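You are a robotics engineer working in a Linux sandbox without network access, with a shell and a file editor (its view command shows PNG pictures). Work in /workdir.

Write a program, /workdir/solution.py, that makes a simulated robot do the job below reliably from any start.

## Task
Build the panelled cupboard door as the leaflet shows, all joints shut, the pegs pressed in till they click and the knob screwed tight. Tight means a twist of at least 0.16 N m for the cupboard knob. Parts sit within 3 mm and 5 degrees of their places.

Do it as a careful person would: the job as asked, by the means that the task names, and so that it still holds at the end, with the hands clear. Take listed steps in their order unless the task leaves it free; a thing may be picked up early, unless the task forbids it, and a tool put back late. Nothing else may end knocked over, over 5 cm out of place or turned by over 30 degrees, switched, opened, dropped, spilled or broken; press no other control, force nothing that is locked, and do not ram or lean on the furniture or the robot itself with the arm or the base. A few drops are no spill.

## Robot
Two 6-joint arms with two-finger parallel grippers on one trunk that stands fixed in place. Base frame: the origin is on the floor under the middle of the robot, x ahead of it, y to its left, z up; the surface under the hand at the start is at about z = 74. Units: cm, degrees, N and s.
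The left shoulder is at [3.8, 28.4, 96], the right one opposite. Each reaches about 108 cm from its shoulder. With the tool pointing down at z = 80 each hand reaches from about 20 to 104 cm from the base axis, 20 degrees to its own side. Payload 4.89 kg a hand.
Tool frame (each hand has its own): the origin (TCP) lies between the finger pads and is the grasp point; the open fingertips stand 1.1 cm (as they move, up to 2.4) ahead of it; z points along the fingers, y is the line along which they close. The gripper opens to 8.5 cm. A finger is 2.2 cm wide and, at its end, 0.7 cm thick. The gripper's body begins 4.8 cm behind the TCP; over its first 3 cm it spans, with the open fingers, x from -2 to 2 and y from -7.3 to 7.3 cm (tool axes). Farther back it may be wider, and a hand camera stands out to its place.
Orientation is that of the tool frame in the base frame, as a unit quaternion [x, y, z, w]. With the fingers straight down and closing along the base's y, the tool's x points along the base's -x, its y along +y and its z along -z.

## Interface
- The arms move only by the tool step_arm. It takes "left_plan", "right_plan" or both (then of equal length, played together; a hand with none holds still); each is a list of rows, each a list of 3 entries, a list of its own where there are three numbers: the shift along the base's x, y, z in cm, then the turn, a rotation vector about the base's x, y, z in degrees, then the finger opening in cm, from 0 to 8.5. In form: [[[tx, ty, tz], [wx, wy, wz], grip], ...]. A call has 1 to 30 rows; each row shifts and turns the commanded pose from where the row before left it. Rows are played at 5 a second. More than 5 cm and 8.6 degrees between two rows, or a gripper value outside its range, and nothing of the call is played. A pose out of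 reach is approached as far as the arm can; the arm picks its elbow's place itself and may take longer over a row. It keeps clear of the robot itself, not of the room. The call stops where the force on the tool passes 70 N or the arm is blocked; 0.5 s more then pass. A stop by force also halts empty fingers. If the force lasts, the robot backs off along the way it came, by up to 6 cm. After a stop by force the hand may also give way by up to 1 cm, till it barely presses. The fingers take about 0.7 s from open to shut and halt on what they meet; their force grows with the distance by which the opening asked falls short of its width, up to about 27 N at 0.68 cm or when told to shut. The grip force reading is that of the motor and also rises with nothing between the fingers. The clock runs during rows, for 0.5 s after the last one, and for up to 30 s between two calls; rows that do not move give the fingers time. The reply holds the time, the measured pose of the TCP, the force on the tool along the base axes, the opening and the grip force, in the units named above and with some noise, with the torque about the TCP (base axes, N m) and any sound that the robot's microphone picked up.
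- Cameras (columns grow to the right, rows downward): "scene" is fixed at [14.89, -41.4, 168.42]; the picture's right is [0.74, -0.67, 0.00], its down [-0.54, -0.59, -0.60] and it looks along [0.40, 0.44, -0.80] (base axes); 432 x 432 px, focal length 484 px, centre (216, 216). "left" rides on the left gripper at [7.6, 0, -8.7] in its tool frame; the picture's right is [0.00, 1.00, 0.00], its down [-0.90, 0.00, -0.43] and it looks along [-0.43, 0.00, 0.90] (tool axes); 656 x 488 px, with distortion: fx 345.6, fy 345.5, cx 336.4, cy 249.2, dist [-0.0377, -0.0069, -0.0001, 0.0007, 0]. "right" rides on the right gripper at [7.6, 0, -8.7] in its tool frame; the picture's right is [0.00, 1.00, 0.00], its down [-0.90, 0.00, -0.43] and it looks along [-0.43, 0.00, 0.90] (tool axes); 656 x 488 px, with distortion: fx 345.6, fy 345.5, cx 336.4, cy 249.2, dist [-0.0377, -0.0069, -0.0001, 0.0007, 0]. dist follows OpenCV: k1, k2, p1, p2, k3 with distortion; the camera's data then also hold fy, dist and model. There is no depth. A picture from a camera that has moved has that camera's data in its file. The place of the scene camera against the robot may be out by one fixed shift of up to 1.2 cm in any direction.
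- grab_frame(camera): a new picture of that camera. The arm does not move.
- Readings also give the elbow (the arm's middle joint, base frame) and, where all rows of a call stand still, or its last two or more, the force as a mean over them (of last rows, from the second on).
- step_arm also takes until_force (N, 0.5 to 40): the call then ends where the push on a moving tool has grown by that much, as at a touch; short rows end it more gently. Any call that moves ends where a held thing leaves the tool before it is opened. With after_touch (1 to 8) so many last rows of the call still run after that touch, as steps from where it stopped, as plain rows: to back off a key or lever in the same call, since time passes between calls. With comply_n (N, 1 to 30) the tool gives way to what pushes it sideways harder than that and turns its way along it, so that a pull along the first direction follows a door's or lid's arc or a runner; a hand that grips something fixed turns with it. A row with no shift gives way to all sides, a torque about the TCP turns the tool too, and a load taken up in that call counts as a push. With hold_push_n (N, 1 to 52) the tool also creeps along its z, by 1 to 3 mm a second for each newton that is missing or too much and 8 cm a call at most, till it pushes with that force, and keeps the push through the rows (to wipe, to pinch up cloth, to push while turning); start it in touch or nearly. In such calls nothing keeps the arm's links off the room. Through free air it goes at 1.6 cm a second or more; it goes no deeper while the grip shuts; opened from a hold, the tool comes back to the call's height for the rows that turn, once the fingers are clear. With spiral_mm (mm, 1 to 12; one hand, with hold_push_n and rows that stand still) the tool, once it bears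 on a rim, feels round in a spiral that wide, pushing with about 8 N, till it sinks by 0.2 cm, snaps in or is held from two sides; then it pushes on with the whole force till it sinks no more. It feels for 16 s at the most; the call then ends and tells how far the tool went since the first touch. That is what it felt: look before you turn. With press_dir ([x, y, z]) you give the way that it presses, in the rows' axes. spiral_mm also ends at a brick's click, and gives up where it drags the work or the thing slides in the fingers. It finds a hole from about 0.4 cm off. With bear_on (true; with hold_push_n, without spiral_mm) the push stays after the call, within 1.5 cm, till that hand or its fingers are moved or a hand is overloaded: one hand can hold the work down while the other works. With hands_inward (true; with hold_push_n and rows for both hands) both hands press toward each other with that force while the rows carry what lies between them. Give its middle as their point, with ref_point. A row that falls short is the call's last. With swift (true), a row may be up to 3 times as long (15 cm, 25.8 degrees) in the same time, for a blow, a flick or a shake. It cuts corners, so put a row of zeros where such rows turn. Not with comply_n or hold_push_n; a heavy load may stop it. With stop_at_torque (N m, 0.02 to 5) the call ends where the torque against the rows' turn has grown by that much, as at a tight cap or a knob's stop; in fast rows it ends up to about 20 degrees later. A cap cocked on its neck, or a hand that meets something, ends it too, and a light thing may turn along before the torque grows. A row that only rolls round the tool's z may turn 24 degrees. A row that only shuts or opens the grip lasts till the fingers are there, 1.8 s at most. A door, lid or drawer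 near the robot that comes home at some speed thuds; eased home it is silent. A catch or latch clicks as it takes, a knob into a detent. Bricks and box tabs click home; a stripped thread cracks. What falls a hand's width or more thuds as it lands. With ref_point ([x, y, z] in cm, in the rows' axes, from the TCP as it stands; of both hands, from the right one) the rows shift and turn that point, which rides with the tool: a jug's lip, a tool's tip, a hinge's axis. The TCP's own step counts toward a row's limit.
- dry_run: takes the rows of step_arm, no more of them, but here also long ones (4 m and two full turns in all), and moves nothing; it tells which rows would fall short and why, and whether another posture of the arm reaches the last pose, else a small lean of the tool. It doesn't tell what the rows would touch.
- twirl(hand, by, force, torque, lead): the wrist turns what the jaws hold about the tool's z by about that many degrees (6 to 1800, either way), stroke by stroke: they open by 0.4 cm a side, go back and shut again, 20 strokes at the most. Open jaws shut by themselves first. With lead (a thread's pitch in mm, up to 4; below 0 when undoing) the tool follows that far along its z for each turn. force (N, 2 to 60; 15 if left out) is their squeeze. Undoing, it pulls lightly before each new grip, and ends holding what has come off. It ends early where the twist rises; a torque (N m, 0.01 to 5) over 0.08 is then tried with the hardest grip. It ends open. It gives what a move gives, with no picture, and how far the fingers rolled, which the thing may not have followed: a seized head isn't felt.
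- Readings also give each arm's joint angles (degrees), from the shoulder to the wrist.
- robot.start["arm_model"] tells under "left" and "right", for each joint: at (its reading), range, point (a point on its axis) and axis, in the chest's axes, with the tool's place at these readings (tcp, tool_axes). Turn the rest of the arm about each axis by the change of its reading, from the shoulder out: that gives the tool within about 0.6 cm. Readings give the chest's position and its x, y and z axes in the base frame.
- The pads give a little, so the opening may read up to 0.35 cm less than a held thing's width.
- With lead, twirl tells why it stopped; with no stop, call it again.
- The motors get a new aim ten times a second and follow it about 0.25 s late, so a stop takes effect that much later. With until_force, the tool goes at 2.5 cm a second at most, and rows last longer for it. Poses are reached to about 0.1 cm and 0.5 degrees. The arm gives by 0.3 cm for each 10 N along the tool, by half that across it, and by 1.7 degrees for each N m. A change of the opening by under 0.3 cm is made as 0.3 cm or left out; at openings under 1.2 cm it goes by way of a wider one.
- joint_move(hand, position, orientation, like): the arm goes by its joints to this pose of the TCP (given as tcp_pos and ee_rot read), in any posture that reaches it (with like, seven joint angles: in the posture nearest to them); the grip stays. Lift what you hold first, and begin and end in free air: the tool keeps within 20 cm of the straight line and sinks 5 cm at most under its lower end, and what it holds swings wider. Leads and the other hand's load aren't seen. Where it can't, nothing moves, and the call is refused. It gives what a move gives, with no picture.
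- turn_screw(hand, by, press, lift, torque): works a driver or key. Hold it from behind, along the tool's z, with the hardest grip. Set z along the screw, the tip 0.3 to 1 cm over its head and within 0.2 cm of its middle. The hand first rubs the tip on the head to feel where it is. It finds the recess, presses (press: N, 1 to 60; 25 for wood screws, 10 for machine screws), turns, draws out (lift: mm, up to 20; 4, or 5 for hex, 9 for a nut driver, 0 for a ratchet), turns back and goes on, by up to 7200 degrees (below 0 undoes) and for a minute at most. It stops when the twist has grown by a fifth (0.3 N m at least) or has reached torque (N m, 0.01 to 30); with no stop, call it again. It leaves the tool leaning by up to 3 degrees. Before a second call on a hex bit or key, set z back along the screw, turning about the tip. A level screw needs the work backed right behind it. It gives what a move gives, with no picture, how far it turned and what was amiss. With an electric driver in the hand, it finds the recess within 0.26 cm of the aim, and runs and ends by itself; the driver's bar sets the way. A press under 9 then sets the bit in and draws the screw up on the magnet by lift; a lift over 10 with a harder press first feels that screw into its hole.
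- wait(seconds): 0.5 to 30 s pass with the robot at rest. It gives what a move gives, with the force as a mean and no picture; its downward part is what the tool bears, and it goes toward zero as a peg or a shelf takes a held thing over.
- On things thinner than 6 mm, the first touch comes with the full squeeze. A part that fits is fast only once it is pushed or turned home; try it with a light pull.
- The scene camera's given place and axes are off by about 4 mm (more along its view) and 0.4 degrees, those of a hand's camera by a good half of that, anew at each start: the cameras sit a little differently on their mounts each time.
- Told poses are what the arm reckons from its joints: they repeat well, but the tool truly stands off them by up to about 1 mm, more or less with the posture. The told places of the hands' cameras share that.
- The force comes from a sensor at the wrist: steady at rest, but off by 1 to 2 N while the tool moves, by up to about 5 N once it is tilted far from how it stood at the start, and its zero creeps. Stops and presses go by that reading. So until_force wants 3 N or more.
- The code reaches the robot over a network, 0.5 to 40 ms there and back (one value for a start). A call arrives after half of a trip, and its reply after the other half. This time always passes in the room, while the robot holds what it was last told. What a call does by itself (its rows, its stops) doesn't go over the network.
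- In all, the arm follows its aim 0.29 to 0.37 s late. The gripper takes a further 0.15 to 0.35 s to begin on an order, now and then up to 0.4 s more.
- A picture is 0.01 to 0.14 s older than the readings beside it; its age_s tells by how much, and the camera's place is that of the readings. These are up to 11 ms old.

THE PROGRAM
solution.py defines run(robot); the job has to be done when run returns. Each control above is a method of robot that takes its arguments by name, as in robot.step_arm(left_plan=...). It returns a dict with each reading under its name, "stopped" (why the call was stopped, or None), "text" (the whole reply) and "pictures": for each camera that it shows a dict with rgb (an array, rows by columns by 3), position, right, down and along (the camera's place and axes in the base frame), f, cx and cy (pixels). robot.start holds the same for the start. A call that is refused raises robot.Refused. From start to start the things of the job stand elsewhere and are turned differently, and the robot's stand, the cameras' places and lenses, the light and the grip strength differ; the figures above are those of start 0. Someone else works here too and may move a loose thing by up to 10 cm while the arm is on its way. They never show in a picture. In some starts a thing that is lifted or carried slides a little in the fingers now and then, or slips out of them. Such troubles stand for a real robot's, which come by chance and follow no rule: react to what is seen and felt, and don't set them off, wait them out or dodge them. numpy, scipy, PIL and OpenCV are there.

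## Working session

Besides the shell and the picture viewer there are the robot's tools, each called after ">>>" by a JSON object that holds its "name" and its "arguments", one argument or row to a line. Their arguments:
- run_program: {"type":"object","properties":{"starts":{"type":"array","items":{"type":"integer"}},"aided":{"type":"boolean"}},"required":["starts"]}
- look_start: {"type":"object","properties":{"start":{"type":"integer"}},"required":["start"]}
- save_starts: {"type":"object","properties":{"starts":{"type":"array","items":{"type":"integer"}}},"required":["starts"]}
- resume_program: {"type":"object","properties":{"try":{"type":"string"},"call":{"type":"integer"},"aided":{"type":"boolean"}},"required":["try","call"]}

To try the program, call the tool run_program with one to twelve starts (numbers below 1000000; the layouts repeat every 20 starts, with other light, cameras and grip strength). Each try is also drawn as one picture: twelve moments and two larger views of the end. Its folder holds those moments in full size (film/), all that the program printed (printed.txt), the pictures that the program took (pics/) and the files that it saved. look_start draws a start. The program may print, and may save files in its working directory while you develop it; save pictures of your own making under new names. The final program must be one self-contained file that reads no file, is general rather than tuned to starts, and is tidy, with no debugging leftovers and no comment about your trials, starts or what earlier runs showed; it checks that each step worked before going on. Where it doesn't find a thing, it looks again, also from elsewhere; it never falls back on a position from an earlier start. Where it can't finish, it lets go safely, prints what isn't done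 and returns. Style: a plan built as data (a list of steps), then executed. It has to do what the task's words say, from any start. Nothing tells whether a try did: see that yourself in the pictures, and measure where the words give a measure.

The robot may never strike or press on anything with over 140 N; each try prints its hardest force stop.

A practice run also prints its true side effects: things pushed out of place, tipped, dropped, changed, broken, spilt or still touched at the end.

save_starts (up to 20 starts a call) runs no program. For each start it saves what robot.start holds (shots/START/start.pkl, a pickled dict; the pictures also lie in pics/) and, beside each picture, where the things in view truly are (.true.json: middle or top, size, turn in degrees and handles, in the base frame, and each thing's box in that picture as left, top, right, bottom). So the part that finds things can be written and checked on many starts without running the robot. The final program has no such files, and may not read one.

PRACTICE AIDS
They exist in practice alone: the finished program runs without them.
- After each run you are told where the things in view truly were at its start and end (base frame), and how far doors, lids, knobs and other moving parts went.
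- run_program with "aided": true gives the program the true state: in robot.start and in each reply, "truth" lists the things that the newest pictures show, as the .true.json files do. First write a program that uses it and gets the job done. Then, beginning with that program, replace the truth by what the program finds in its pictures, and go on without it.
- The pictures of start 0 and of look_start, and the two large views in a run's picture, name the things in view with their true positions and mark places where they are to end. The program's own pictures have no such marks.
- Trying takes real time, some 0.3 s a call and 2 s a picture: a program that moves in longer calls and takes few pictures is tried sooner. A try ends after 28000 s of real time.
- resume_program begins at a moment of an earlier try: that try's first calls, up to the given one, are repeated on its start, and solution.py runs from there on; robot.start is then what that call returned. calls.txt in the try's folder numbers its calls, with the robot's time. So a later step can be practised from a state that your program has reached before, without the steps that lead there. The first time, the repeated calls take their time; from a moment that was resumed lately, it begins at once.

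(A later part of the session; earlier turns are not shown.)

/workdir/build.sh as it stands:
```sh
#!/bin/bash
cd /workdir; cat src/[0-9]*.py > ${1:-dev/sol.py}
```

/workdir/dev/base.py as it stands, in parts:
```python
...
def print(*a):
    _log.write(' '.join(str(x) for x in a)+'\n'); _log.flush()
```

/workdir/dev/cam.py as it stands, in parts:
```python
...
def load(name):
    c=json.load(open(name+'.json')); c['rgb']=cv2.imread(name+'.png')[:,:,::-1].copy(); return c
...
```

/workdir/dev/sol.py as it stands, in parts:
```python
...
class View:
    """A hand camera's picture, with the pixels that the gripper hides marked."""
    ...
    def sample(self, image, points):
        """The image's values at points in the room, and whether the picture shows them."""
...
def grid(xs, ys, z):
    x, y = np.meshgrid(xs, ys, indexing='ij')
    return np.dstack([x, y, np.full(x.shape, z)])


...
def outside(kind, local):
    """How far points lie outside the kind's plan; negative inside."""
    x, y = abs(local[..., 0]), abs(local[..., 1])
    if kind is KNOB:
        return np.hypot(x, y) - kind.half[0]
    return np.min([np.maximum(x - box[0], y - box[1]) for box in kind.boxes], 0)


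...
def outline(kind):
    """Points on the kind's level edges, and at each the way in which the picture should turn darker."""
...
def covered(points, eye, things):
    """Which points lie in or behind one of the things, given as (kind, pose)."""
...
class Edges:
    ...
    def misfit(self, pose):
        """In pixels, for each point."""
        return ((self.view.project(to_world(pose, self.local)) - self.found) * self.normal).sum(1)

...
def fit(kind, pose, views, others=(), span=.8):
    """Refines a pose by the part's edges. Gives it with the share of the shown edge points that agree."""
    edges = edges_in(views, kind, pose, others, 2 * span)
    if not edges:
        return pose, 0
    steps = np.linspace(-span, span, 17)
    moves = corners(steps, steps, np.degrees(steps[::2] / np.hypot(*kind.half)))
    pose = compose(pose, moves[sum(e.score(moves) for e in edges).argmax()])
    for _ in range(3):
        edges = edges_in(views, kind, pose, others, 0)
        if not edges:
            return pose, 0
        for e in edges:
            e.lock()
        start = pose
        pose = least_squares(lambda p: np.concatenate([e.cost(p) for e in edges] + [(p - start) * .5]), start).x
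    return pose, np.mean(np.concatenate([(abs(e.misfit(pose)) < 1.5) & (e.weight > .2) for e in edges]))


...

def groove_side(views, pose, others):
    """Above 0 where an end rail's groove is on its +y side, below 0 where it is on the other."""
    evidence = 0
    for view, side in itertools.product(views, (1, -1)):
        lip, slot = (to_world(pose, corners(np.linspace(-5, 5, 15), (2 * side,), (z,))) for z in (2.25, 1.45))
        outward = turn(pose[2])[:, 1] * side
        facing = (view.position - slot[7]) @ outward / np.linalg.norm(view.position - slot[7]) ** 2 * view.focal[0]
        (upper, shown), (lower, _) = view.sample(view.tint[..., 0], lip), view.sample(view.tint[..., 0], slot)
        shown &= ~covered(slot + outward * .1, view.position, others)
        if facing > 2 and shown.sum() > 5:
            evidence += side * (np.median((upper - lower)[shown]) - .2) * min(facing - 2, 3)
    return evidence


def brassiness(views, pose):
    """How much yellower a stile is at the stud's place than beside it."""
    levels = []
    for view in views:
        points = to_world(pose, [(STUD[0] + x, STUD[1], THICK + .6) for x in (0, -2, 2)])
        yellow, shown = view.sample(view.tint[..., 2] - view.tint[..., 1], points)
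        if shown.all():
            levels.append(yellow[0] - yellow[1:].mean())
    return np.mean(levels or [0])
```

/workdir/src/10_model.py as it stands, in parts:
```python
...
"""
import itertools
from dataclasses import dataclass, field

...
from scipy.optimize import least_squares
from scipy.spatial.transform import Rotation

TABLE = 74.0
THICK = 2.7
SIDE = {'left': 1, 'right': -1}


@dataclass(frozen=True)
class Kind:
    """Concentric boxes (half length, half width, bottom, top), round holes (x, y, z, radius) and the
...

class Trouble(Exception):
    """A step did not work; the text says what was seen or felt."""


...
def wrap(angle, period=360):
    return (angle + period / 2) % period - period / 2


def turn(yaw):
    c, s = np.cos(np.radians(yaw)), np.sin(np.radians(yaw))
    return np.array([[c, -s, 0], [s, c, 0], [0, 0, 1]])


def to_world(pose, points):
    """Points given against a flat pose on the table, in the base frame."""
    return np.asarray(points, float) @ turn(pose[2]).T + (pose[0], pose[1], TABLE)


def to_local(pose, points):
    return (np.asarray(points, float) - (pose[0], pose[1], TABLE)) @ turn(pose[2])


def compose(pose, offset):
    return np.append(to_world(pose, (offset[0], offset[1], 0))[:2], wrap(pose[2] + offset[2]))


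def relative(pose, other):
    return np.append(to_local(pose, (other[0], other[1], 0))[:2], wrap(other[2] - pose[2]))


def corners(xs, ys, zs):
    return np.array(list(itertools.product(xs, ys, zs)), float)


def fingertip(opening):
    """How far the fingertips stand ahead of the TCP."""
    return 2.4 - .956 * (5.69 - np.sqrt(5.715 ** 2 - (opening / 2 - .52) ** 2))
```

```bash
cd /workdir && for r in 005 006 007 008 009 010 011 012 013; do echo "== $r"; sed -n '/^def run/,$p' runs/${r}_start0/solution.py | head -70 | cut -c1-220; done | head -230
```

```text
== 005
def run(robot):
    r=R(robot)
    def both(pl,pr,ql,qr):
        a=r.rows('left',pl,ql); b=r.rows('right',pr,qr); n=max(len(a),len(b))
        f=lambda a:[[list(np.array(a[0][0])*len(a)/n),list(np.array(a[0][1])*len(a)/n),8.5]]*n+[[[0,0,0],[0,0,0],8.5]]
        r.last=robot.step_arm(left_plan=f(a),right_plan=f(b))
        print(r.last['stopped'],r.last['left_tcp_pos'],r.last['right_tcp_pos'])
    i=0
    for x,yl,yr in [(50,48,-8),(50,14,-40),(76,14,-38),(76,48,-8)]:
        both([x,yl,116],[x,yr,116],ori(0,-10),ori(0,-10))
        r.snap('left',f'sv{i}_left'); r.snap('right',f'sv{i}_right'); i+=1
    json.dump(r.last['truth'],open('truth.json','w'))
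== 006
def run(robot):
    r=R(robot); h='left'
    r.go('right',[50,-45,105],ori())
    for g in [8.5,6.5,5.5,4,0]:
        r.go(h,[74,16,74+tip(g)+1],ori(),g); r.step(h,n=3)
        r.step(h,[0,0,-2],n=10,until_force=6,tag=f'touch{g}')
        r.step(h,n=3,tag='still')
    r.step(h,[0,0,-.3],tag='-0.3'); r.step(h,n=3,tag='still');r.step(h,[0,0,-.3],tag='-0.3'); r.step(h,n=3,tag='still'); r.step(h,[0,0,.1],tag='+0.1'); print(r.last['text'])
    r.go(h,[74,16,80],ori()); r.go(h,[82.3,12,79.5],ori(90)); r.step(h,[0,0,-3],n=15,until_force=6,tag='batten top')
    r.go(h,[82.3,12,80],ori(90)); r.go(h,[79,12,80],ori(90)); r.go(h,[79,12,76.8],ori(90)); r.step(h,[3,0,0],n=15,until_force=6,tag='batten x')
    r.go(h,[79,12,76.8],ori(90)); r.go(h,[75,10,86],ori(90))
    # hinge stile
    r.go(h,[66.2,3.6,84],ori(-44),6.5); r.go(h,[66.2,3.6,77.3]); r.step(h,g=0,tag='grip'); r.step(h,[0,0,4],n=3,tag='lift'); r.snap(h,'held_stile')
    r.go(h,[76.5,7,81],ori(-90)); r.go(h,[76.5,7,77.8],ori(-90)); r.step(h,[0,0,-1.5],n=10,until_force=5,tag='down'); r.step(h,g=6,tag='open'); r.step(h,[0,0,5],n=2)
    r.truth(['hinge'])
    r.go(h,[71.5,7,82],ori(0),0); r.go(h,[71.5,7,77.2]); r.step(h,[6,0,0],n=20,until_force=15,tag='push'); r.step(h,[-1,0,0]); r.step(h,[0,0,8],n=2);r.truth(['hinge'])
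    # first rail, groove faces local -x ; yaw 104 -> groove to -y after turn -14 -> left slot
    r.go(h,[60.1,26.5,84],ori(14),6); r.go(h,[60.1,26.5,77.0]); r.step(h,g=0,tag='grip'); r.step(h,[0,0,4],n=3,tag='lift'); r.snap(h,'held_rail')
    r.go(h,[67.6,19.5,80],ori(0)); r.go(h,[67.6,19.5,77.4],ori(0)); r.step(h,[0,0,-1.0],n=10,until_force=4,tag='down'); r.step(h,g=5,tag='open');r.step(h,g=0,tag='grip'); r.snap(h,'rail_before')
    for i in range(11):
        r.step(h,[.4,0,0],n=2,tag='in')
        if r.last['left_contact_force'][0]<-25: break
    r.snap(h,'rail_in'); r.truth(['hinge','end rail'])
    r.step(h,[-.6,0,0],n=3,tag='out');r.step(h,[-.6,0,0],n=3,tag='out'); r.truth(['hinge','end rail'])
== 007
def run(robot):
    r=R(robot); h='left'; Y=7.05
    r.go('right',[50,-45,105],ori())
    def pick(h,x,y,yaw,z,g):
        p=r.pos(h); r.go(h,[p[0],p[1],86],None); r.go(h,[x,y,86],ori(yaw),g); r.go(h,[x,y,z],ori(yaw),step=2); r.step(h,g=0); r.step(h,[0,0,84-z],n=3)
    def place(h,x,y,yaw,z):
        r.go(h,[x,y,84],ori(yaw)); r.go(h,[x,y,z+.5],ori(yaw)); r.go(h,[x,y,z+.4],ori(yaw)); r.step(h,[0,0,-1.0],n=7,until_force=4,tag='down')
    pick(h,66.2,3.6,-44,77.3,6.5); place(h,77.5,Y,-90,77.3); r.step(h,g=6); r.step(h,[0,0,5],n=2)
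    r.go(h,[72.5,7,82],ori(0),0); r.go(h,[72.5,7,77.2]); r.step(h,[6,0,0],n=20,until_force=15,tag='push'); r.step(h,[-1,0,0]); r.step(h,[0,0,8],n=2)
    for x,y,yaw,slot in [(60.1,26.5,14,12.5),(68.7,46.4,-76,0),(53.2,44.4,-70,-12.5)]:
        pick(h,x,y,yaw,77,6); place(h,67.6,Y+slot,0,77); r.step(h,[5,0,0],n=15,until_force=15,tag='rail in'); r.step(h,g=5.5); r.step(h,[0,0,6],n=2)
    r.truth(['hinge','rail'])
    def panel(h,x,y,yaw,slot):
        pick(h,x,y,yaw,77.97,7); r.show(h,'panel'); r.snap(h,'held_panel'); place(h,55.3,Y+slot,0,77.97); r.snap(h,'panel_down')
        for i in range(7): r.step(h,[2,0,0],n=5,until_force=15,tag='in')
        for i in range(6): 
            r.step(h,[.4,0,0],n=2,until_force=15,tag='in')
            if r.last['stopped']: break
        r.snap(h,'panel_in'); r.step(h,g=6.2,tag='open'); r.step(h,[0,0,8],n=2)
    panel(h,82,42.6,-88,6.25)
    r.go(h,[55,45,100],ori()); h='right'
    panel(h,57.3,-20.9,-21,-6.25)
    r.truth(['hinge','rail','panel'])
    pick(h,77.8,-35.7,-8,77.3,6.5); place(h,58.6,Y,-90,77.3); r.step(h,g=5.5); r.step(h,[0,0,5],n=2)
    r.go(h,[54,Y,82],ori(0),0); r.go(h,[54,Y,77.2]); r.snap(h,'kstile_before')
    for i in range(16):
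        r.step(h,[.5,0,0],n=2,tag='kst')
        if r.last['right_contact_force'][0]<-25: break
    r.step(h,[-2,0,0]); r.step(h,[0,0,12],n=3); r.go(h,[68,Y,94],ori(0),8.5); r.snap(h,'frame'); r.truth(['stile','rail','panel'])
    r.go(h,[68,-10,90],ori(0),2.5)
== 008
def run(robot):
    r=R(robot); h='left'; r.grip[h]=6.5
    r.show(h,'start'); r.truth(['hinge'])
    r.go(h,[66.2,3.6,77.3],ori(-44),step=2); r.show(h,'down'); r.truth(['hinge'],'left')
    r.step(h,g=0,tag='grip'); r.truth(['hinge'],'left')
    r.step(h,[0,0,6.7],n=3,tag='lift'); print(r.last['text'][-300:]); r.truth(['hinge'],'left')
    r.go(h,[77.5,7,84],ori(-90)); r.show(h,'carry'); r.truth(['hinge'])
== 009
def run(robot):
    r=R(robot); h='left'; Y=7.05
    r.go('right',[50,-45,105],ori())
    def pick(h,name,x,y,yaw,z,g):
        p=r.pos(h); r.go(h,[p[0],p[1],86],None); r.go(h,[x,y,86],ori(yaw),g)
        for i in range(4):
            r.go(h,[x,y,79.7],ori(yaw),step=2)
            t=min((t for t in robot.grab_frame(camera='scene')['truth'] if name in t['name']),key=lambda t:np.hypot(t['centre'][0]-x,t['centre'][1]-y))
            if np.hypot(t['centre'][0]-x,t['centre'][1]-y)<.2: break
            print('moved',t); x,y=t['centre'][:2]
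            if name=='hinge': yaw=t['yaw']
        r.go(h,[x,y,z],ori(yaw),step=.5,until_force=6); r.step(h,g=0,tag=name); r.step(h,[0,0,84-z],n=3)
    def place(h,x,y,yaw,z):
        r.go(h,[x,y,84],ori(yaw)); r.go(h,[x,y,z+.5],ori(yaw)); r.go(h,[x,y,z+.4],ori(yaw)); r.step(h,[0,0,-1.0],n=7,until_force=4,tag='down')
    pick(h,'hinge',66.2,3.6,-44,77.3,6.5); place(h,77.5,Y,-90,77.3); r.step(h,g=6); r.step(h,[0,0,5],n=2)
    r.go(h,[72.5,7,82],ori(0),0); r.go(h,[72.5,7,77.2]); r.step(h,[6,0,0],n=20,until_force=15,tag='push'); r.step(h,[-1,0,0]); r.step(h,[0,0,8],n=2)
    Y=r.truth(['hinge'])[0]['centre'][1]
    for x,y,yaw,slot in [(60.1,26.5,14,12.5),(68.7,46.4,-76,0),(53.2,44.4,-70,-12.5)]:
        pick(h,'rail',x,y,yaw,77,6); place(h,67.6,Y+slot,0,77); r.step(h,[5,0,0],n=15,until_force=15,tag='rail in'); r.step(h,g=5.5); r.step(h,[0,0,6],n=2)
    r.truth(['hinge','rail'])
    def panel(h,x,y,yaw,slot):
        pick(h,'panel',x,y,yaw,77.97,7); place(h,55.3,Y+slot,0,77.97); r.snap(h,'panel_down')
        for i in range(7): r.step(h,[2,0,0],n=5,until_force=15,tag='in')
        for i in range(6): 
            r.step(h,[.4,0,0],n=2,until_force=15,tag='in')
            if r.last['stopped']: break
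        r.snap(h,'panel_in'); r.step(h,g=6.2,tag='open'); r.step(h,[0,0,8],n=2)
    panel(h,82,42.6,-88,6.25)
    r.go(h,[55,45,100],ori()); h='right'
    panel(h,57.3,-20.9,-21,-6.25)
    r.truth(['hinge','rail','panel'])
    pick(h,'knob stile',77.8,-35.7,-8,77.3,6.5); place(h,58.6,Y,-90,77.3); r.step(h,g=5.5); r.step(h,[0,0,5],n=2)
    r.go(h,[54,Y,82],ori(0),0); r.go(h,[54,Y,77.2])
    for i in range(16):
        r.step(h,[.5,0,0],n=2,tag='kst')
        if r.last['right_contact_force'][0]<-25: break
    r.step(h,[-2,0,0]); r.step(h,[0,0,12],n=3); r.go(h,[68,Y,94],ori(0),8.5); r.snap(h,'frame'); r.truth(['stile','rail','panel'])
    r.go(h,[68,-10,90],ori(0),2.5)
== 010
def run(robot):
    r=R(robot); h='right'; Y=7.02; r.cut=400
    def fine(p,q):
        r.go(h,p,q); r.go(h,p,q)
    def pick(x,y,z=80.2):
        r.go(h,[x,y,84],ori(0),2.6); fine([x,y,82.2],ori(0)); r.snap(h,'peg_hover'); r.go(h,[x,y,z],ori(0),step=.5,until_force=6); r.step(h,g=0,tag='peg'); r.snap(h,'peg_grip'); r.step(h,[0,0,84.5-z],n=4,tag='lift')
    pick(71.5,-14.1); r.snap(h,'peg_held')
    r.go(h,[78.8,Y-12.5,84.5],ori(0)); fine([78.8,Y-12.5,82.5],ori(0)); r.snap(h,'peg_over'); r.show(h,'over')
    for i in range(16):
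        r.step(h,[0,0,-.25],n=2,tag='in')
        if r.last['right_contact_force'][2]>40: break
    r.snap(h,'peg_in'); r.step(h,g=2.5); r.step(h,[0,0,5],n=2); r.truth(['joint peg'],h)
    pick(70.9,-17.6)
    r.go(h,[63.8,Y-12.5,84.5],ori(0)); fine([63.8+.1,Y-12.5,82.5],ori(0)); r.show(h,'over +1mm')
    for i in range(5):
        r.step(h,[0,0,-.2],n=2,tag='in')
        if r.last['right_contact_force'][2]>8: break
    r.step(h,n=5,hold_push_n=30,spiral_mm=3,tag='spiral'); print(r.last['text'][-500:])
    r.step(h,g=2.5); r.step(h,[0,0,5],n=2); r.truth(['joint peg'],h)
    pick(70.3,-21.2)
    r.go(h,[63.8,Y,84.5],ori(0)); fine([63.8,Y+.25,82.5],ori(0)); r.show(h,'over +2.5mm')
    r.step(h,[0,0,-1.5],n=10,until_force=5,tag='touch')
    r.step(h,n=5,hold_push_n=30,spiral_mm=4,tag='spiral')
    r.step(h,g=2.5); r.step(h,[0,0,5],n=2); r.truth(['joint peg'],h)
    r.go(h,[91.9,-24.3,86],ori(0),5); fine([91.9,-24.3,80],ori(0)); r.snap(h,'knob_hover'); r.go(h,[91.9,-24.3,78.0],ori(0),step=.5,until_force=6); r.step(h,g=0,tag='knob'); r.step(h,[0,0,7],n=3,tag='lift'); r.snap(h,'kn
    r.go(h,[75,-20,86],ori(0)); r.go(h,[63.0,Y-6.25,86],ori(0)); fine([63.0,Y-6.25,82.4],ori(0)); r.snap(h,'knob_over')
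== 011
def run(robot):
    r=R(robot); h='right'; Y=7.02; r.cut=400
    def fine(p,q):
        r.go(h,p,q); r.go(h,p,q)
    def pick(x,y,z=80.2):
        r.go(h,[x,y,84],ori(0),2.6); fine([x,y,82.2],ori(0)); r.go(h,[x,y,z],ori(0),step=.5,until_force=6); r.step(h,g=0); r.step(h,[0,0,84.5-z],n=4)
    pick(71.5,-14.1)
    r.go(h,[63.8,Y,84.5],ori(0)); fine([63.8,Y,82.5],ori(0)); r.step(h,[0,0,-3.2],n=10,until_force=6,tag='in')
    r.step(h,g=2); r.step(h,[0,0,2.2],n=2); r.step(h,g=0); r.step(h,[0,0,-1.5],n=10,until_force=5,tag='touch')
    for i in range(12):
        r.step(h,[0,0,-.2],n=1,tag='press')
        if r.last['right_contact_force'][2]>50: break
    r.step(h,[0,0,5],n=2); r.truth(['joint peg'],h)
    pick(70.9,-17.6)
    r.go(h,[63.8,Y-12.5,84.5],ori(0)); fine([63.8,Y-12.5,82.5],ori(0)); r.step(h,[0,0,-3.2],n=10,until_force=6,tag='in')
    r.step(h,g=2); r.step(h,[0,0,2.2],n=2); r.step(h,g=0); r.step(h,[0,0,-4],n=20,until_force=40,tag='press'); print(r.last['text'][-400:])
    r.step(h,[0,0,5],n=2); r.truth(['joint peg'],h)
    r.go(h,[80,-26,88],ori(90),4.6); r.go(h,[91.9,-24.3,86],ori(90),until_force=8); r.show(h,'above'); r.go(h,[91.9,-24.3,80],ori(90),until_force=8); r.go(h,[91.9,-24.3,80],ori(90),until_force=8); r.snap(h,'knob_hover');
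    r.go(h,[75,-26,86],ori(90)); r.go(h,[63.0,Y-6.25,86],ori(0)); r.snap(h,'knob_high'); fine([63.05,Y-6.25,82.4],ori(0)); r.snap(h,'knob_over')
    r.step(h,[0,0,-2],n=14,until_force=5,tag='touch'); r.truth(['knob'],h); r.snap(h,'knob_on')
== 012
def run(robot):
    r=R(robot); h='right'; Y=7.02; r.cut=400; r.grip[h]=0
    r.step(h,[0,0,-.2],tag='press'); r.truth(['knob'],h)
    for i in range(3):
        r.step(h,w=[0,0,-48],n=6,hold_push_n=5,tag='turn'); r.truth(['cupboard'],h)
    for i in range(8):
        r.last=robot.twirl(hand=h,by=360,force=20,torque=0.25,lead=1.5); r.show(h,'twirl'); print(r.last['text'].split('chest axes')[1][60:]); r.truth(['knob'],h)
        if r.last['stopped']: break
    r.snap(h,'knob_tight')
== 013
def run(robot):
    r=R(robot); h='right'; Y=7.02; r.cut=30; r.grip[h]=0
    def fine(p,q):
        r.go(h,p,q); r.go(h,p,q)
    for dx,dy in [(0,.3),(0,.2),(0,.1),(0,0)]:
        r.step(h,[0,0,1]); fine([62.83+dx,.83+dy,82.2],ori(0)); r.show(h,'over'); r.step(h,[0,0,-1.5],n=10,until_force=5,tag='touch'); r.truth(['knob'],h)
    r.cut=400
    r.step(h,[0,0,-.2],tag='press'); r.truth(['knob'],h)
    for i in range(3):
        r.step(h,w=[0,0,-48],n=6,hold_push_n=5,tag='turn'); r.truth(['cupboard'],h)
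    for i in range(8):
        r.last=robot.twirl(hand=h,by=360,force=20,torque=0.25,lead=1.5); r.show(h,'twirl'); r.truth(['knob'],h)
        if r.last['stopped']: break
    r.snap(h,'knob_tight')
```

```bash
cd /workdir && cat runs/013_start0/log.txt | cut -c1-260 | head -40; tail -5 runs/013_start0/calls.txt | cut -c1-300; ls runs/013_start0/pics | head
```

```text
over       t301.3 p[62.86, 1.04, 82.22] r[-0.1, 0.1, 0.1] F[0.6, 0.2, 0.8] M[-0.04, 0.12, 0.01] g3.0/26.4  
touch      t303.0 p[62.81, 1.14, 81.73] r[-0.2, 0.1, 0.1] F[0.0, -0.1, 1.8] M[-0.04, 0.06, 0.0] g3.0/26.5 stopped in row 6 (right hand): 
     knob stile [63.1, 7.0, 75.9] 90.0 0
     cupboard knob [62.9, 1.1, 79.4] 137.0 0
over       t305.7 p[62.85, 1.04, 82.2] r[0.1, -0.0, 0.1] F[0.8, 0.4, 0.5] M[-0.07, 0.14, 0.0] g3.0/26.2  
touch      t307.6 p[62.86, 1.05, 81.74] r[0.1, -0.1, 0.1] F[0.9, 0.4, 0.9] M[-0.05, 0.13, 0.01] g3.0/26.6 stopped in row 7 (right hand): 
     knob stile [63.1, 7.0, 75.9] 90.0 0
     cupboard knob [63.0, 1.0, 79.4] 137.0 0
over       t310.2 p[62.85, 0.91, 82.24] r[0.1, -0.0, 0.1] F[0.9, 0.6, 0.4] M[-0.09, 0.16, 0.01] g3.0/26.5  
touch      t311.8 p[62.8, 0.97, 81.73] r[0.1, -0.1, 0.1] F[0.6, 0.4, 1.1] M[-0.07, 0.11, 0.01] g3.0/27.3 stopped in row 5 (right hand): 
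     knob stile [63.1, 7.0, 75.9] 90.0 0
     cupboard knob [62.9, 0.9, 79.4] 137.0 0
over       t314.5 p[62.85, 0.81, 82.17] r[0.2, -0.2, 0.2] F[0.5, 0.1, 0.6] M[-0.02, 0.09, 0.01] g3.0/26.6  
touch      t316.9 p[62.84, 0.83, 81.28] r[0.2, -0.3, 0.2] F[0.6, 0.1, 2.0] M[-0.02, 0.07, 0.0] g3.0/26.4 stopped in row 9 (right hand): 
     knob stile [63.1, 7.0, 75.9] 90.0 0
     cupboard knob [62.9, 0.8, 78.9] 138.0 0
press      t317.8 p[62.83, 0.83, 81.27] r[0.2, -0.3, 0.2] F[-0.8, -0.4, 5.6] M[-0.05, 0.05, 0.01] g3.0/27.2  
     knob stile [63.1, 7.0, 75.9] 90.0 0
     cupboard knob [62.9, 0.8, 78.9] 138.0 0
turn       t319.7 p[62.82, 0.89, 81.23] r[0.2, -0.5, -47.6] F[0.0, 0.9, 3.8] M[-0.07, 0.08, 0.04] g3.0/26.5  
     cupboard knob [62.9, 0.8, 78.9] 90.0 0
turn       t321.6 p[62.84, 0.88, 81.22] r[0.2, -0.3, -96.2] F[1.7, 1.9, 3.2] M[0.01, 0.12, 0.04] g3.0/26.5  
     cupboard knob [62.9, 0.8, 78.9] 41.0 0
turn       t323.5 p[62.88, 0.86, 81.24] r[0.1, -0.3, -144.0] F[-0.2, -0.2, 6.2] M[-0.03, 0.1, 0.03] g3.0/27.0  
     cupboard knob [62.9, 0.8, 78.9] -7.0 0
twirl      t361.5 p[62.88, 0.91, 81.08] r[0.0, 0.5, 35.7] F[0.4, 0.1, 0.9] M[-0.02, 0.08, 0.02] g4.48/0.2  {'fingers rolled': 360.0, 'strokes': 4}
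     knob stile [63.1, 7.1, 75.9] 90.0 0
     cupboard knob [62.9, 0.8, 78.8] -7.0 0
twirl      t391.6 p[62.91, 0.94, 81.02] r[-0.2, 0.8, 35.5] F[0.7, 0.3, 0.7] M[-0.07, 0.12, 0.01] g4.48/0.2  {'fingers rolled': 360.0, 'strokes': 4}
     knob stile [63.1, 7.1, 75.9] 90.0 0
     cupboard knob [62.8, 0.8, 78.7] -7.0 0
twirl      t421.1 p[62.87, 0.95, 80.95] r[-0.7, 1.2, 35.6] F[0.6, 0.0, 0.9] M[-0.01, 0.11, 0.01] g4.48/0.1  {'fingers rolled': 360.0, 'strokes': 4}
     knob stile [63.1, 7.1, 75.9] 90.0 0
     cupboard knob [62.8, 0.8, 78.6] -7.0 0
twirl      t451.4 p[62.87, 1.02, 80.92] r[-1.5, 1.1, 35.6] F[0.6, 0.0, 0.2] M[-0.02, 0.11, 0.0] g4.48/0.0  {'fingers rolled': 360.0, 'strokes': 4}
     knob stile [63.1, 7.1, 75.9] 90.0 0
     cupboard knob [62.9, 0.9, 78.5] -7.0 0
twirl      t481.8 p[62.88, 1.03, 80.88] r[-2.6, 1.1, 35.4] F[0.2, 0.2, 0.7] M[-0.05, 0.08, 0.01] g4.48/0.0  {'fingers rolled': 360.0, 'strokes': 4}
     knob stile [63.1, 7.1, 75.9] 90.0 0
     cupboard knob [62.9, 0.9, 78.4] -7.0 0
255 481.8 s twirl
256 481.8 s grab_frame
257 509.5 s twirl
258 509.5 s grab_frame
259 509.6 s grab_frame
259_right.json
259_right.png
264_right.json
264_right.png
269_right.json
269_right.png
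274_right.json
274_right.png
280_right.json
280_right.png
```

```bash
cd /workdir && python3 - <<'E'
import re
p='src/10_model.py'; s=open(p).read()
a=s.index('@dataclass(frozen=True)\nclass Kind'); b=s.index('class Trouble')
s=s[:a]+'''@dataclass(frozen=True, eq=False)
class Kind:
    """The shape and look of a sort of thing, and the ways to hold it across its first box."""
    boxes: tuple                # concentric: half length, half width, bottom, top
    holes: tuple = ()           # x, y, z, radius
    colour: tuple = (0, 0, 0)   # against the table's: log brightness, log red/green, log green/blue
    symmetry: int = 360         # the least turn that leaves it the same
    floors: tuple = (.5,)       # heights for the fingertips, the best first
    shifts: tuple = (0,)        # distances of the grip from the middle
    lean: int = 30              # the most that the tool may lean

    @property
    def half(self):
        return np.max(self.boxes, 0)[:2]

    @property
    def width(self):
        return 2 * self.boxes[0][1]


STILE = Kind(((15.5, 2.2, 0, THICK),), tuple((x, .7, THICK, .46) for x in (-12.5, 0, 12.5)), (.4, .23, .19),
             floors=(.5, 2), shifts=(0, 2, -2, 3.6, -3.6), lean=20)
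RAIL = Kind(((6, 2, 0, THICK), (8.8, 1.2, .92, 1.78)), tuple((x, 0, 1.78, .515) for x in (-7.5, 7.5)), (.38, .24, .18),
            shifts=(0, 2, -2, 3.6, -3.6))
DARK_RAIL = replace(RAIL, colour=(.15, .23, .07), symmetry=180)
PANEL = Kind(((4.5, 2.75, 0, THICK), (6.7, 4.85, .95, 1.75)), (), (.7, .11, .22), 180, (1.95,), (0, 2, -2), 0)
BLOCK = Kind(((5.4, 3.6, 0, 2),), (), (.6, 0, .12), lean=0)
BATTEN = Kind(((17, .8, 0, 1.8),), tuple((x, 0, 1.8, .35) for x in (-14, 0, 14)), (.5, 0, .12))
KNOB = Kind(((1.5, 1.5, 0, 3.2),), symmetry=15, floors=(1.5,), lean=35)
PEG = Kind(((.45, .45, .8, 5.1),), symmetry=15, floors=(3.5,), lean=35)
STUD = np.array([6.2, -.2, 3.8])
PEG_SPOTS = [(x, y, 0) for y in (1.8, -1.8) for x in (3.6, 0, -3.6)]


@dataclass(frozen=True)
class Slot:
    """A part's place in the door, and the length of the lane along which it slides there. The door's origin
    lies on the batten's face, and its x points away from the robot."""
    name: str
    part: str
    place: tuple
    lane: float


SLOTS = (Slot('hinge stile', 'hinge stile', (-2.2, 0, 90), 2.5),
         Slot('left rail', 'end rail', (-10.4, 12.5, 180), 4),
         Slot('right rail', 'end rail', (-10.4, -12.5, 0), 4),
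         Slot('middle rail', 'dark rail', (-10.4, 0, 0), 4),
         Slot('left panel', 'panel', (-10.4, 6.25, 0), 16),
         Slot('right panel', 'panel', (-10.4, -6.25, 0), 16),
         Slot('knob stile', 'knob stile', (-18.6, 0, -90), 5.5))


@dataclass(eq=False)
class Thing:
    name: str
    kind: Kind
    pose: np.ndarray = None
    slot: Slot = None           # set once it sits in the door
    groove_seen: bool = False


'''+s[b:]
s=s.replace('from dataclasses import dataclass, field','from dataclasses import dataclass, replace').replace('from scipy.spatial.transform','from scipy.spatial import ConvexHull\nfrom scipy.spatial.transform')
open(p,'w').write(s)

p='src/35_fit.py'; s=open(p).read()
s=s.replace('''    """Refines a pose by the part's edges. Gives it with the share of the shown edge points that agree."""''','''    """Refines a pose by the part's edges. Gives it with the share of the shown edge points that agree: the
    lesser of that on its long sides and that on its ends and holes."""''')
s=s.replace('''    return pose, np.mean(np.concatenate([(abs(e.misfit(pose)) < 1.5) & (e.weight > .2) for e in edges]))
''','''    agrees = np.concatenate([(abs(e.misfit(pose)) < 1.5) & (e.weight > .2) for e in edges])
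    on_side = np.concatenate([(abs(e.local[:, 1]) == e.ways[:, 1] * e.local[:, 1]) for e in edges])
    return pose, min(agrees[group].sum() / (group.sum() + 4) for group in (on_side, ~on_side))
''')
a=s.index('def groove_side'); b=s.index('def brassiness')
s=s[:a]+'''def groove_depth(view, pose, side, others):
    """How much darker the middle of a rail's side is than its upper lip; None where the view does not show it."""
    lip, slot = (to_world(pose, corners(np.linspace(-5, 5, 15), (2 * side,), zs)).reshape(15, -1, 3)
                 for zs in ((2, 2.2), (1.2, 1.4, 1.6)))
    light = np.log(view.rgb[..., 0] + 5)
    (upper, _), (lower, shown) = view.sample(light, lip), view.sample(light, slot)
    shown = shown.all(1) & ~covered(slot[:, 0] + turn(pose[2])[:, 1] * side * .1, view.position, others)
    return np.median((upper.mean(1) - lower.mean(1))[shown]) if shown.sum() > 5 else None


def paleness(views, pose):
    """Lower for the dark rail than for the end rails."""
    points = to_world(pose, corners(np.linspace(-5, 5, 11), (-1, 0, 1), (THICK,)))
    tints = np.vstack([values[shown] for values, shown in (view.sample(view.tint, points) for view in views)])
    return np.median(tints, 0) @ (.3, -.3, 1)


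'''+s[b:]
open(p,'w').write(s)
E
cat > src/40_arm.py <<'E'


# ---------------------------------------------------------------- the arms
# A tool pose is (x, y, z, yaw, lean). At yaw 0 the camera is on the robot's side of the fingers; a lean tips
# the fingers away from the camera, about the line along which they close.

def rotation(tool):
    c, s = np.cos(np.radians(tool[4])), np.sin(np.radians(tool[4]))
    return turn(tool[3]) @ np.array([[-c, 0, s], [0, 1, 0], [-s, 0, -c]])


def raised(tool, height):
    return tool + (0, 0, height, 0, 0)


@functools.lru_cache(None)
def hand_spheres(opening):
    """Spheres (x, y, z, radius) in the tool frame that outline the fingers, their links, the camera and the body."""
    parts = [corners(np.linspace(-1.1, 1.1, 5), np.outer((1, -1), (opening / 2, opening / 2 + thick)).ravel(),
                     (fingertip(opening) - depth,))
             for depth, thick in ((0, .75), (.7, .98), (1.4, 1.23), (2.2, 1.5), (3, 2.1), (3.9, 2.7))]
    parts += [corners((-2, 0, 2), np.linspace(-7.3, 7.3, 15), (-4.8,)),
              corners(np.linspace(4, 11, 7), np.linspace(-3, 3, 6), (-7,)), corners((11,), (-3, 0, 3), (-10, -13))]
    return np.vstack([np.pad(np.vstack(parts), ((0, 0), (0, 1))), [(0, 0, z, 4.5) for z in (-12, -16, -20)]])


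class Posture:
    """How an arm stands at a tool pose: its stretch from the shoulder, its last joint's roll and its wrist."""

    def __init__(self, side, tool):
        axes, shoulder = rotation(tool), np.array([6, 42 * side, 96])
        wrist = tool[:3] - 24.2 * axes[:, 2]
        x, y, _ = wrist - shoulder
        heading = np.degrees(np.arctan2(y, x) + side * np.arcsin(13.4 / max(np.hypot(x, y), 14)))
        ahead, across, _ = turn(heading).T
        link = np.cross(axes[:, 2], across)
        knuckle = wrist - 10 * link / np.linalg.norm(link)
        self.stretch = np.hypot((knuckle - shoulder) @ ahead, knuckle[2] - shoulder[2])
        self.roll = np.degrees(np.arctan2(-link @ axes[:, 1], -link @ axes[:, 0]))
        self.yaw = heading + self.roll + wrap(tool[3] - heading - self.roll)
        self.spheres = np.column_stack([[wrist, knuckle, knuckle + 13.4 * side * across], [6] * 3])
        self.possible = self.stretch < 81 and abs(self.roll) < 168 and side * tool[1] > -36


class Arm:
    def __init__(self, robot, name):
        self.robot, self.name, self.side = robot, name, SIDE[name]
        self.reply = robot.start
        self.opening = 8.5
        self.mount = np.zeros(6)
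        self.clicks = 0
        self.rest = np.array([50, 52 * self.side, 104, 0, 0])

    def reading(self, name):
        return self.reply[f'{self.name}_{name}']

    @property
    def axes(self):
        return Rotation.from_quat(self.reading('ee_rot')).as_matrix()

    @property
    def tool(self):
        _, closing, pointing = self.axes.T
        yaw = np.degrees(np.arctan2(-closing[0], closing[1]))
        return np.array([*self.reading('tcp_pos'), yaw, np.degrees(np.arctan2(pointing @ turn(yaw)[:, 0], -pointing[2]))])

    def call(self, control, **arguments):
        """Runs a control of the robot and gives the reason for which it stopped, if any."""
        try:
            self.reply = getattr(self.robot, control)(**arguments)
        except self.robot.Refused as refusal:
            raise Trouble(f'the robot refused {control}: {refusal}')
        self.clicks += bool(re.search('snap|click', str(self.reply.get('heard'))))
        return self.reply['stopped']

    def play(self, rows, **options):
        """Plays rows of (shift, turn). Tells whether they ended at the force that until_force asks for."""
        plan = [[list(map(float, shift)), list(map(float, twist)), float(self.opening)] for shift, twist in rows]
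        for first in range(0, len(plan), 30):
            stopped = self.call('step_arm', **{f'{self.name}_plan': plan[first:first + 30]}, **options)
            if stopped and 'as much as was asked' in stopped:
                return True
            if stopped:
                raise Trouble(stopped)
        return False

    def line(self, start, goal, pace):
        """Tool poses a row apart from start to goal, turning the way round that the wrist allows."""
        start, goal = (np.array([*tool[:3], Posture(self.side, tool).yaw, tool[4]]) for tool in (start, goal))
        count = max(np.linalg.norm((goal - start)[:3]) / pace, np.linalg.norm((goal - start)[3:]) / 7.5)
        return np.linspace(start, goal, int(count) + 2)

    def rows(self, goal, pace):
        line = self.line(self.tool, goal, pace)
        axes = Rotation.from_matrix([self.axes] + [rotation(tool) for tool in line[1:]])
        return list(zip(np.diff(line[:, :3], axis=0), (axes[1:] * axes[:-1].inv()).as_rotvec(degrees=True)))

    def move(self, goal, within=.5):
        """Goes straight to a tool pose through free air, and corrects what is left over."""
        for _ in range(3):
            self.play(self.rows(goal, 4 if self.opening else 3) + [STILL])
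            miss = np.linalg.norm((self.tool - goal)[:3])
            if miss < within:
                return
        if miss > .5:
            raise Trouble(f'the {self.name} hand stays {miss:.1f} cm short of its aim')

    def touch(self, goal, force, pace=.5):
        """Feels its way toward a tool pose. Tells whether it met something."""
        return self.play(self.rows(goal, pace), until_force=force)

    def jaws(self, opening):
        self.opening = opening
        self.play([STILL])

    def holds(self, width):
        return -.45 < self.reading('opening') - width < .3

    def view(self):
        picture = self.robot.grab_frame(camera=self.name)['pictures'][self.name]
        return View(picture, self.reading('opening'), self.mount)
E
sed -i 's/^import itertools$/import functools\nimport itertools\nimport re/; s/^SIDE = .*/&\nSTILL = (0, 0, 0), (0, 0, 0)/' src/10_model.py
./build.sh; cd dev; python3 - <<'E'
from sol import *
import pickle
d=pickle.load(open('../shots/0/start.pkl','rb'))
for h in SIDE:
    t=np.array([*d[h+'_tcp_pos'],0,0]); P=Posture(SIDE[h],t); print(P.roll,P.yaw,P.stretch,P.spheres,d[h+'_joint angles'])
    for y in (90,170,200): 
        t[3]=y; t[4]=25; P=Posture(SIDE[h],t); print(y,P.roll,P.yaw)
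E
grep -h "heard" ../runs/011_start0/log.txt | head -3 | cut -c1-400
```

```text
9.091705263551926 0.0 60.07144833915622 [[ 65.05        18.98       126.17         6.        ]
 [ 55.17563307  20.56015117 126.17         6.        ]
 [ 57.29303564  33.79180286 126.17         6.        ]] [9.1, 19.3, 0.0, 85.4, 104.7, 90.0, 9.1]
90 109.69774159442366 90.0
170 179.29342206936184 170.0
200 -157.04154060670103 -159.99999999999997
2.6613656845564533 0.0 54.567411081810135 [[ 61.17       -31.15       127.43         6.        ]
 [ 51.18078588 -30.68567107 127.43         6.        ]
 [ 50.55858512 -44.07121799 127.43         6.        ]] [-2.7, 9.3, 0.0, 96.3, 105.6, 90.0, -2.7]
90 104.73794184724333 90.00000000000001
170 174.3947864259756 170.0
200 -162.5180900077219 -159.99999999999997
press      t243.7 p[63.83, 7.17, 80.91] r[0.3, -0.2, 0.2] F[-3.6, -2.0, 21.3] M[-0.07, 0.21, 0.02] g0.0/16.9  {'heard': 'snap'}
press      t271.3 p[63.91, -5.45, 80.98] r[-0.1, -0.3, 0.2] F[-1.1, -0.4, 3.8] M[-0.05, 0.14, 0.0] g0.0/17.3 stopped in row 17 (right hand): the force on the tool changed by as much as was asked; the commanded pose now lies on the row's line, as far along as the tool got {'heard': 'snap'}
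heard: snap
```

```bash
cd /workdir && cat > src/50_bench.py <<'E'


# ---------------------------------------------------------------- what is known of the table

@dataclass(frozen=True)
class Grip:
    """A way to hold a thing: by which arm, where along it and how deep, how turned and how wide opened for it."""
    arm: Arm
    kind: Kind
    shift: float
    flip: float
    lean: float
    floor: float
    slack: float

    @property
    def opening(self):
        return self.kind.width + self.slack

    def tool(self, pose):
        c, s = np.cos(np.radians(self.lean)), np.sin(np.radians(self.lean))
        tip = fingertip(self.kind.width)
        x, y, yaw = compose(compose(pose, (self.shift, 0, self.flip)), ((.6 - tip) * s, 0, 0))
        return np.array([x, y, TABLE + self.floor + tip * c + 1.1 * abs(s), yaw, self.lean])


def rim(kind):
    """Points round a kind's plan, at the height of its foot."""
    return np.unique(outline(kind)[0][::3] * (1, 1, 0), axis=0) + (0, 0, kind.boxes[0][2])


def alike(kind, pose):
    return [pose + (0, 0, angle) for angle in range(0, 360, kind.symmetry)]


class Bench:
    """The things on the table, and the room that they leave."""

    def __init__(self, robot):
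        self.arms = [Arm(robot, name) for name in SIDE]
        self.active = self.arms[0]
        self.hinge, self.knob_stile = Thing('hinge stile', STILE), Thing('knob stile', STILE)
        self.batten, self.block, self.knob = Thing('batten', BATTEN), Thing('peg block', BLOCK), Thing('knob', KNOB)
        self.things = [self.batten, self.hinge, self.knob_stile, Thing('panel', PANEL), Thing('panel', PANEL), self.block,
                       Thing('dark rail', DARK_RAIL), Thing('end rail', RAIL), Thing('end rail', RAIL), self.knob]
        self.pegs = [Thing('peg', PEG, base=self.block, place=spot) for spot in PEG_SPOTS]
        self.table = self.leaflet = self.site = self.held = None
        self.surveys = 0

    @property
    def door(self):
        return compose(self.hinge.pose, (0, -2.2, -90)) if self.hinge.slot else self.site

    def loose(self):
        return [thing for thing in self.things if not (thing.slot or thing.base or thing in (self.batten, self.block))]

    def built(self):
        return [thing for thing in self.things if thing.slot]

    def solids(self, *skip):
        return [(thing.kind, thing.pose) for thing in self.things + self.pegs if thing.pose is not None and thing not in skip]

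    def clearance(self, spheres, solids):
        points = spheres[:, :3]
        gaps = [self.table[0, 1] + 3 - points[:, 0], (points @ self.leaflet.equations[:, :3].T + self.leaflet.equations[:, 3]).max(1)]
        for kind, pose in solids:
            local = abs(to_local(pose, points))
            gaps += [(local - (x, y, top)).max(1) for x, y, _, top in kind.boxes]
        return (np.min(gaps, 0) - spheres[:, 3]).min()

    def room(self, arm, tool, opening, solids, load=()):
        """The least gap between the hand at a tool pose and all else; far below 0 where the arm cannot stand so."""
        posture = Posture(arm.side, tool)
        if not posture.possible:
            return -np.inf
        spheres = np.vstack([hand_spheres(opening), *load])
        spheres[:, :3] = spheres[:, :3] @ rotation(tool).T + tool[:3]
        return self.clearance(np.vstack([spheres, posture.spheres]), solids)

    def strain(self, arm, tool, opening, solids):
        """How awkward a tool pose is; infinite where it cannot be taken."""
        above = Posture(arm.side, raised(tool, HOVER))
        gap = self.room(arm, tool, opening, solids) if above.possible else -1
        if gap < .05:
            return np.inf
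        return (6 * max(.8 - gap, 0) + max(above.stretch - 77, 0) + max(-arm.side * tool[1], 0) / 10
                + abs(above.roll) / 90 + max(tool[4] - 15, 0) / 5)

    def choose_grip(self, thing, goals, lean=90, stepping=False):
        """The easiest grip that takes a thing to one of the goals, given as (cost, pose), with the poses at
        which it takes and leaves it; None where there is none."""
        kind, most = thing.kind, min(thing.kind.lean, lean)
        solids = self.solids(thing)
        ends = [[(0, pose) for pose in alike(kind, thing.pose)], [(cost, pose) for cost, goal in goals for pose in alike(kind, goal)]]
        options = itertools.product(self.arms, kind.shifts, (0, 180) if kind.symmetry == 360 else (0,),
                                    range(-most, most + 1, 5), kind.floors, (1.6, .8))
        grips = [Grip(arm, kind, *option) for arm, *option in options]

        def fuss(grip):
            return (abs(grip.lean) / 4 + abs(grip.shift) / 2 + 3 * (grip.floor - kind.floors[0]) + (grip.slack < 1)
                    + 1.5 * (grip.arm is not self.active))

        best = np.inf, None
        for grip in sorted(grips, key=fuss):
            total, chosen = fuss(grip), []
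            for end in ends:
                least, where = best[0] - total, None
                for cost, pose in end:
                    if cost < least:
                        cost += self.strain(grip.arm, grip.tool(pose), grip.opening, solids)
                        if cost < least:
                            least, where = cost, pose
                if where is None:
                    break
                total += least
                chosen.append(where)
            else:
                best = total, (grip, *chosen)
        return best[1]

    def lane(self, slot, part, margin):
        """The box that a part sweeps on its way into a slot, as (kind, pose)."""
        x, y = abs(turn(slot.place[2])[:2, :2]) @ part.kind.half
        return Kind(((x + slot.lane / 2 + margin, y + margin, 0, THICK),)), compose(self.door, (slot.place[0] - slot.lane / 2, slot.place[1], 0))

    def in_the_way(self, slot, part):
        box, pose = self.lane(slot, part, 2)
        return [thing for thing in self.loose()
                if thing is not part and outside(box, to_local(pose, to_world(thing.pose, rim(thing.kind)))).min() < 0]

    def free_spots(self, thing, near):
        """Places for a thing off the door's ground and clear of all else, as (cost, pose), the best first."""
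        cells = grid(*(np.arange(low, high, .5) for low, high in self.table), TABLE)
        ground = Kind(((17.5, 18, 0, 0),)), compose(self.door, (-17.5, 0, 0))
        low, high = self.leaflet.min_bound[:2], self.leaflet.max_bound[:2]
        gaps = [outside(kind, to_local(pose, cells)) for kind, pose in self.solids(thing) + [ground]]
        gaps += [np.maximum(low - cells[..., :2], cells[..., :2] - high).max(-1) - 2,
                 np.minimum(cells[..., :2] - self.table[:, 0], self.table[:, 1] - cells[..., :2]).min(-1)]
        gaps = np.min(gaps, 0)
        centres = np.argwhere(gaps[::3, ::3] > thing.kind.half[1]) * 3
        spots = []
        for yaw in range(0, min(thing.kind.symmetry, 180), 15):
            index = np.rint(centres[:, None] + (rim(thing.kind) @ turn(yaw).T)[:, :2] * 2).astype(int)
            gap = gaps[tuple(np.clip(index, 0, np.array(gaps.shape) - 1).T)].min(0)
            places = cells[tuple(centres.T)][:, :2]
            costs = np.linalg.norm(places - near[:2], axis=1) / 8 + 2 * np.maximum(3 - gap, 0) + np.maximum(places[:, 0] - 75, 0) / 3
            spots += [(costs[i], np.append(places[i], yaw + flip)) for i in np.argsort(costs + 99 * (gap < 1))[:25:3]
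                      for flip in range(0, thing.kind.symmetry, 180) if gap[i] >= 1]
        return sorted(spots, key=lambda spot: spot[0])[:60]

    def choose_site(self):
        """Where along the batten to build: by the hinge stile if it lies there, and clear of the peg block."""
        face = compose(self.batten.pose, (0, .8, -90))
        lying = relative(face, self.hinge.pose)

        def cost(shift):
            x, y, _ = to_local(compose(face, (0, shift, 0)), to_world(self.block.pose, rim(BLOCK))).T
            gap = np.min([np.maximum(-27 - x, abs(y) - 15.5), np.maximum(-33.5 - x, abs(y) - 11.2)])
            return 10 * max(3 - gap, 0) + abs(shift - lying[1] * (lying[0] > -8)) / 2 + abs(shift) / 4

        self.site = compose(face, (0, min(np.arange(-4.5, 4.6, .1), key=cost), 0))
E
python3 - <<'E'
p='/workdir/src/10_model.py'; s=open(p).read()
s=s.replace('''    name: str
    kind: Kind
    pose: np.ndarray = None
    slot: Slot = None           # set once it sits in the door
    groove_seen: bool = False
''','''    """Lies at its place on the table, or at that place on its base; the place is None while it is not known."""
    name: str
    kind: Kind
    place: tuple = None
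    base: 'Thing' = None
    slot: Slot = None
    groove_seen: bool = False

    @property
    def pose(self):
        if self.base is None:
            return self.place
        return None if self.base.pose is None else compose(self.base.pose, self.place)
''').replace('THICK = 2.7\n','THICK = 2.7\nHOVER = 6.5\n')
open(p,'w').write(s)
E
sed -i 's/, lean=90, stepping=False):/, lean=90):/' src/50_bench.py
```

```text
(no output)
```

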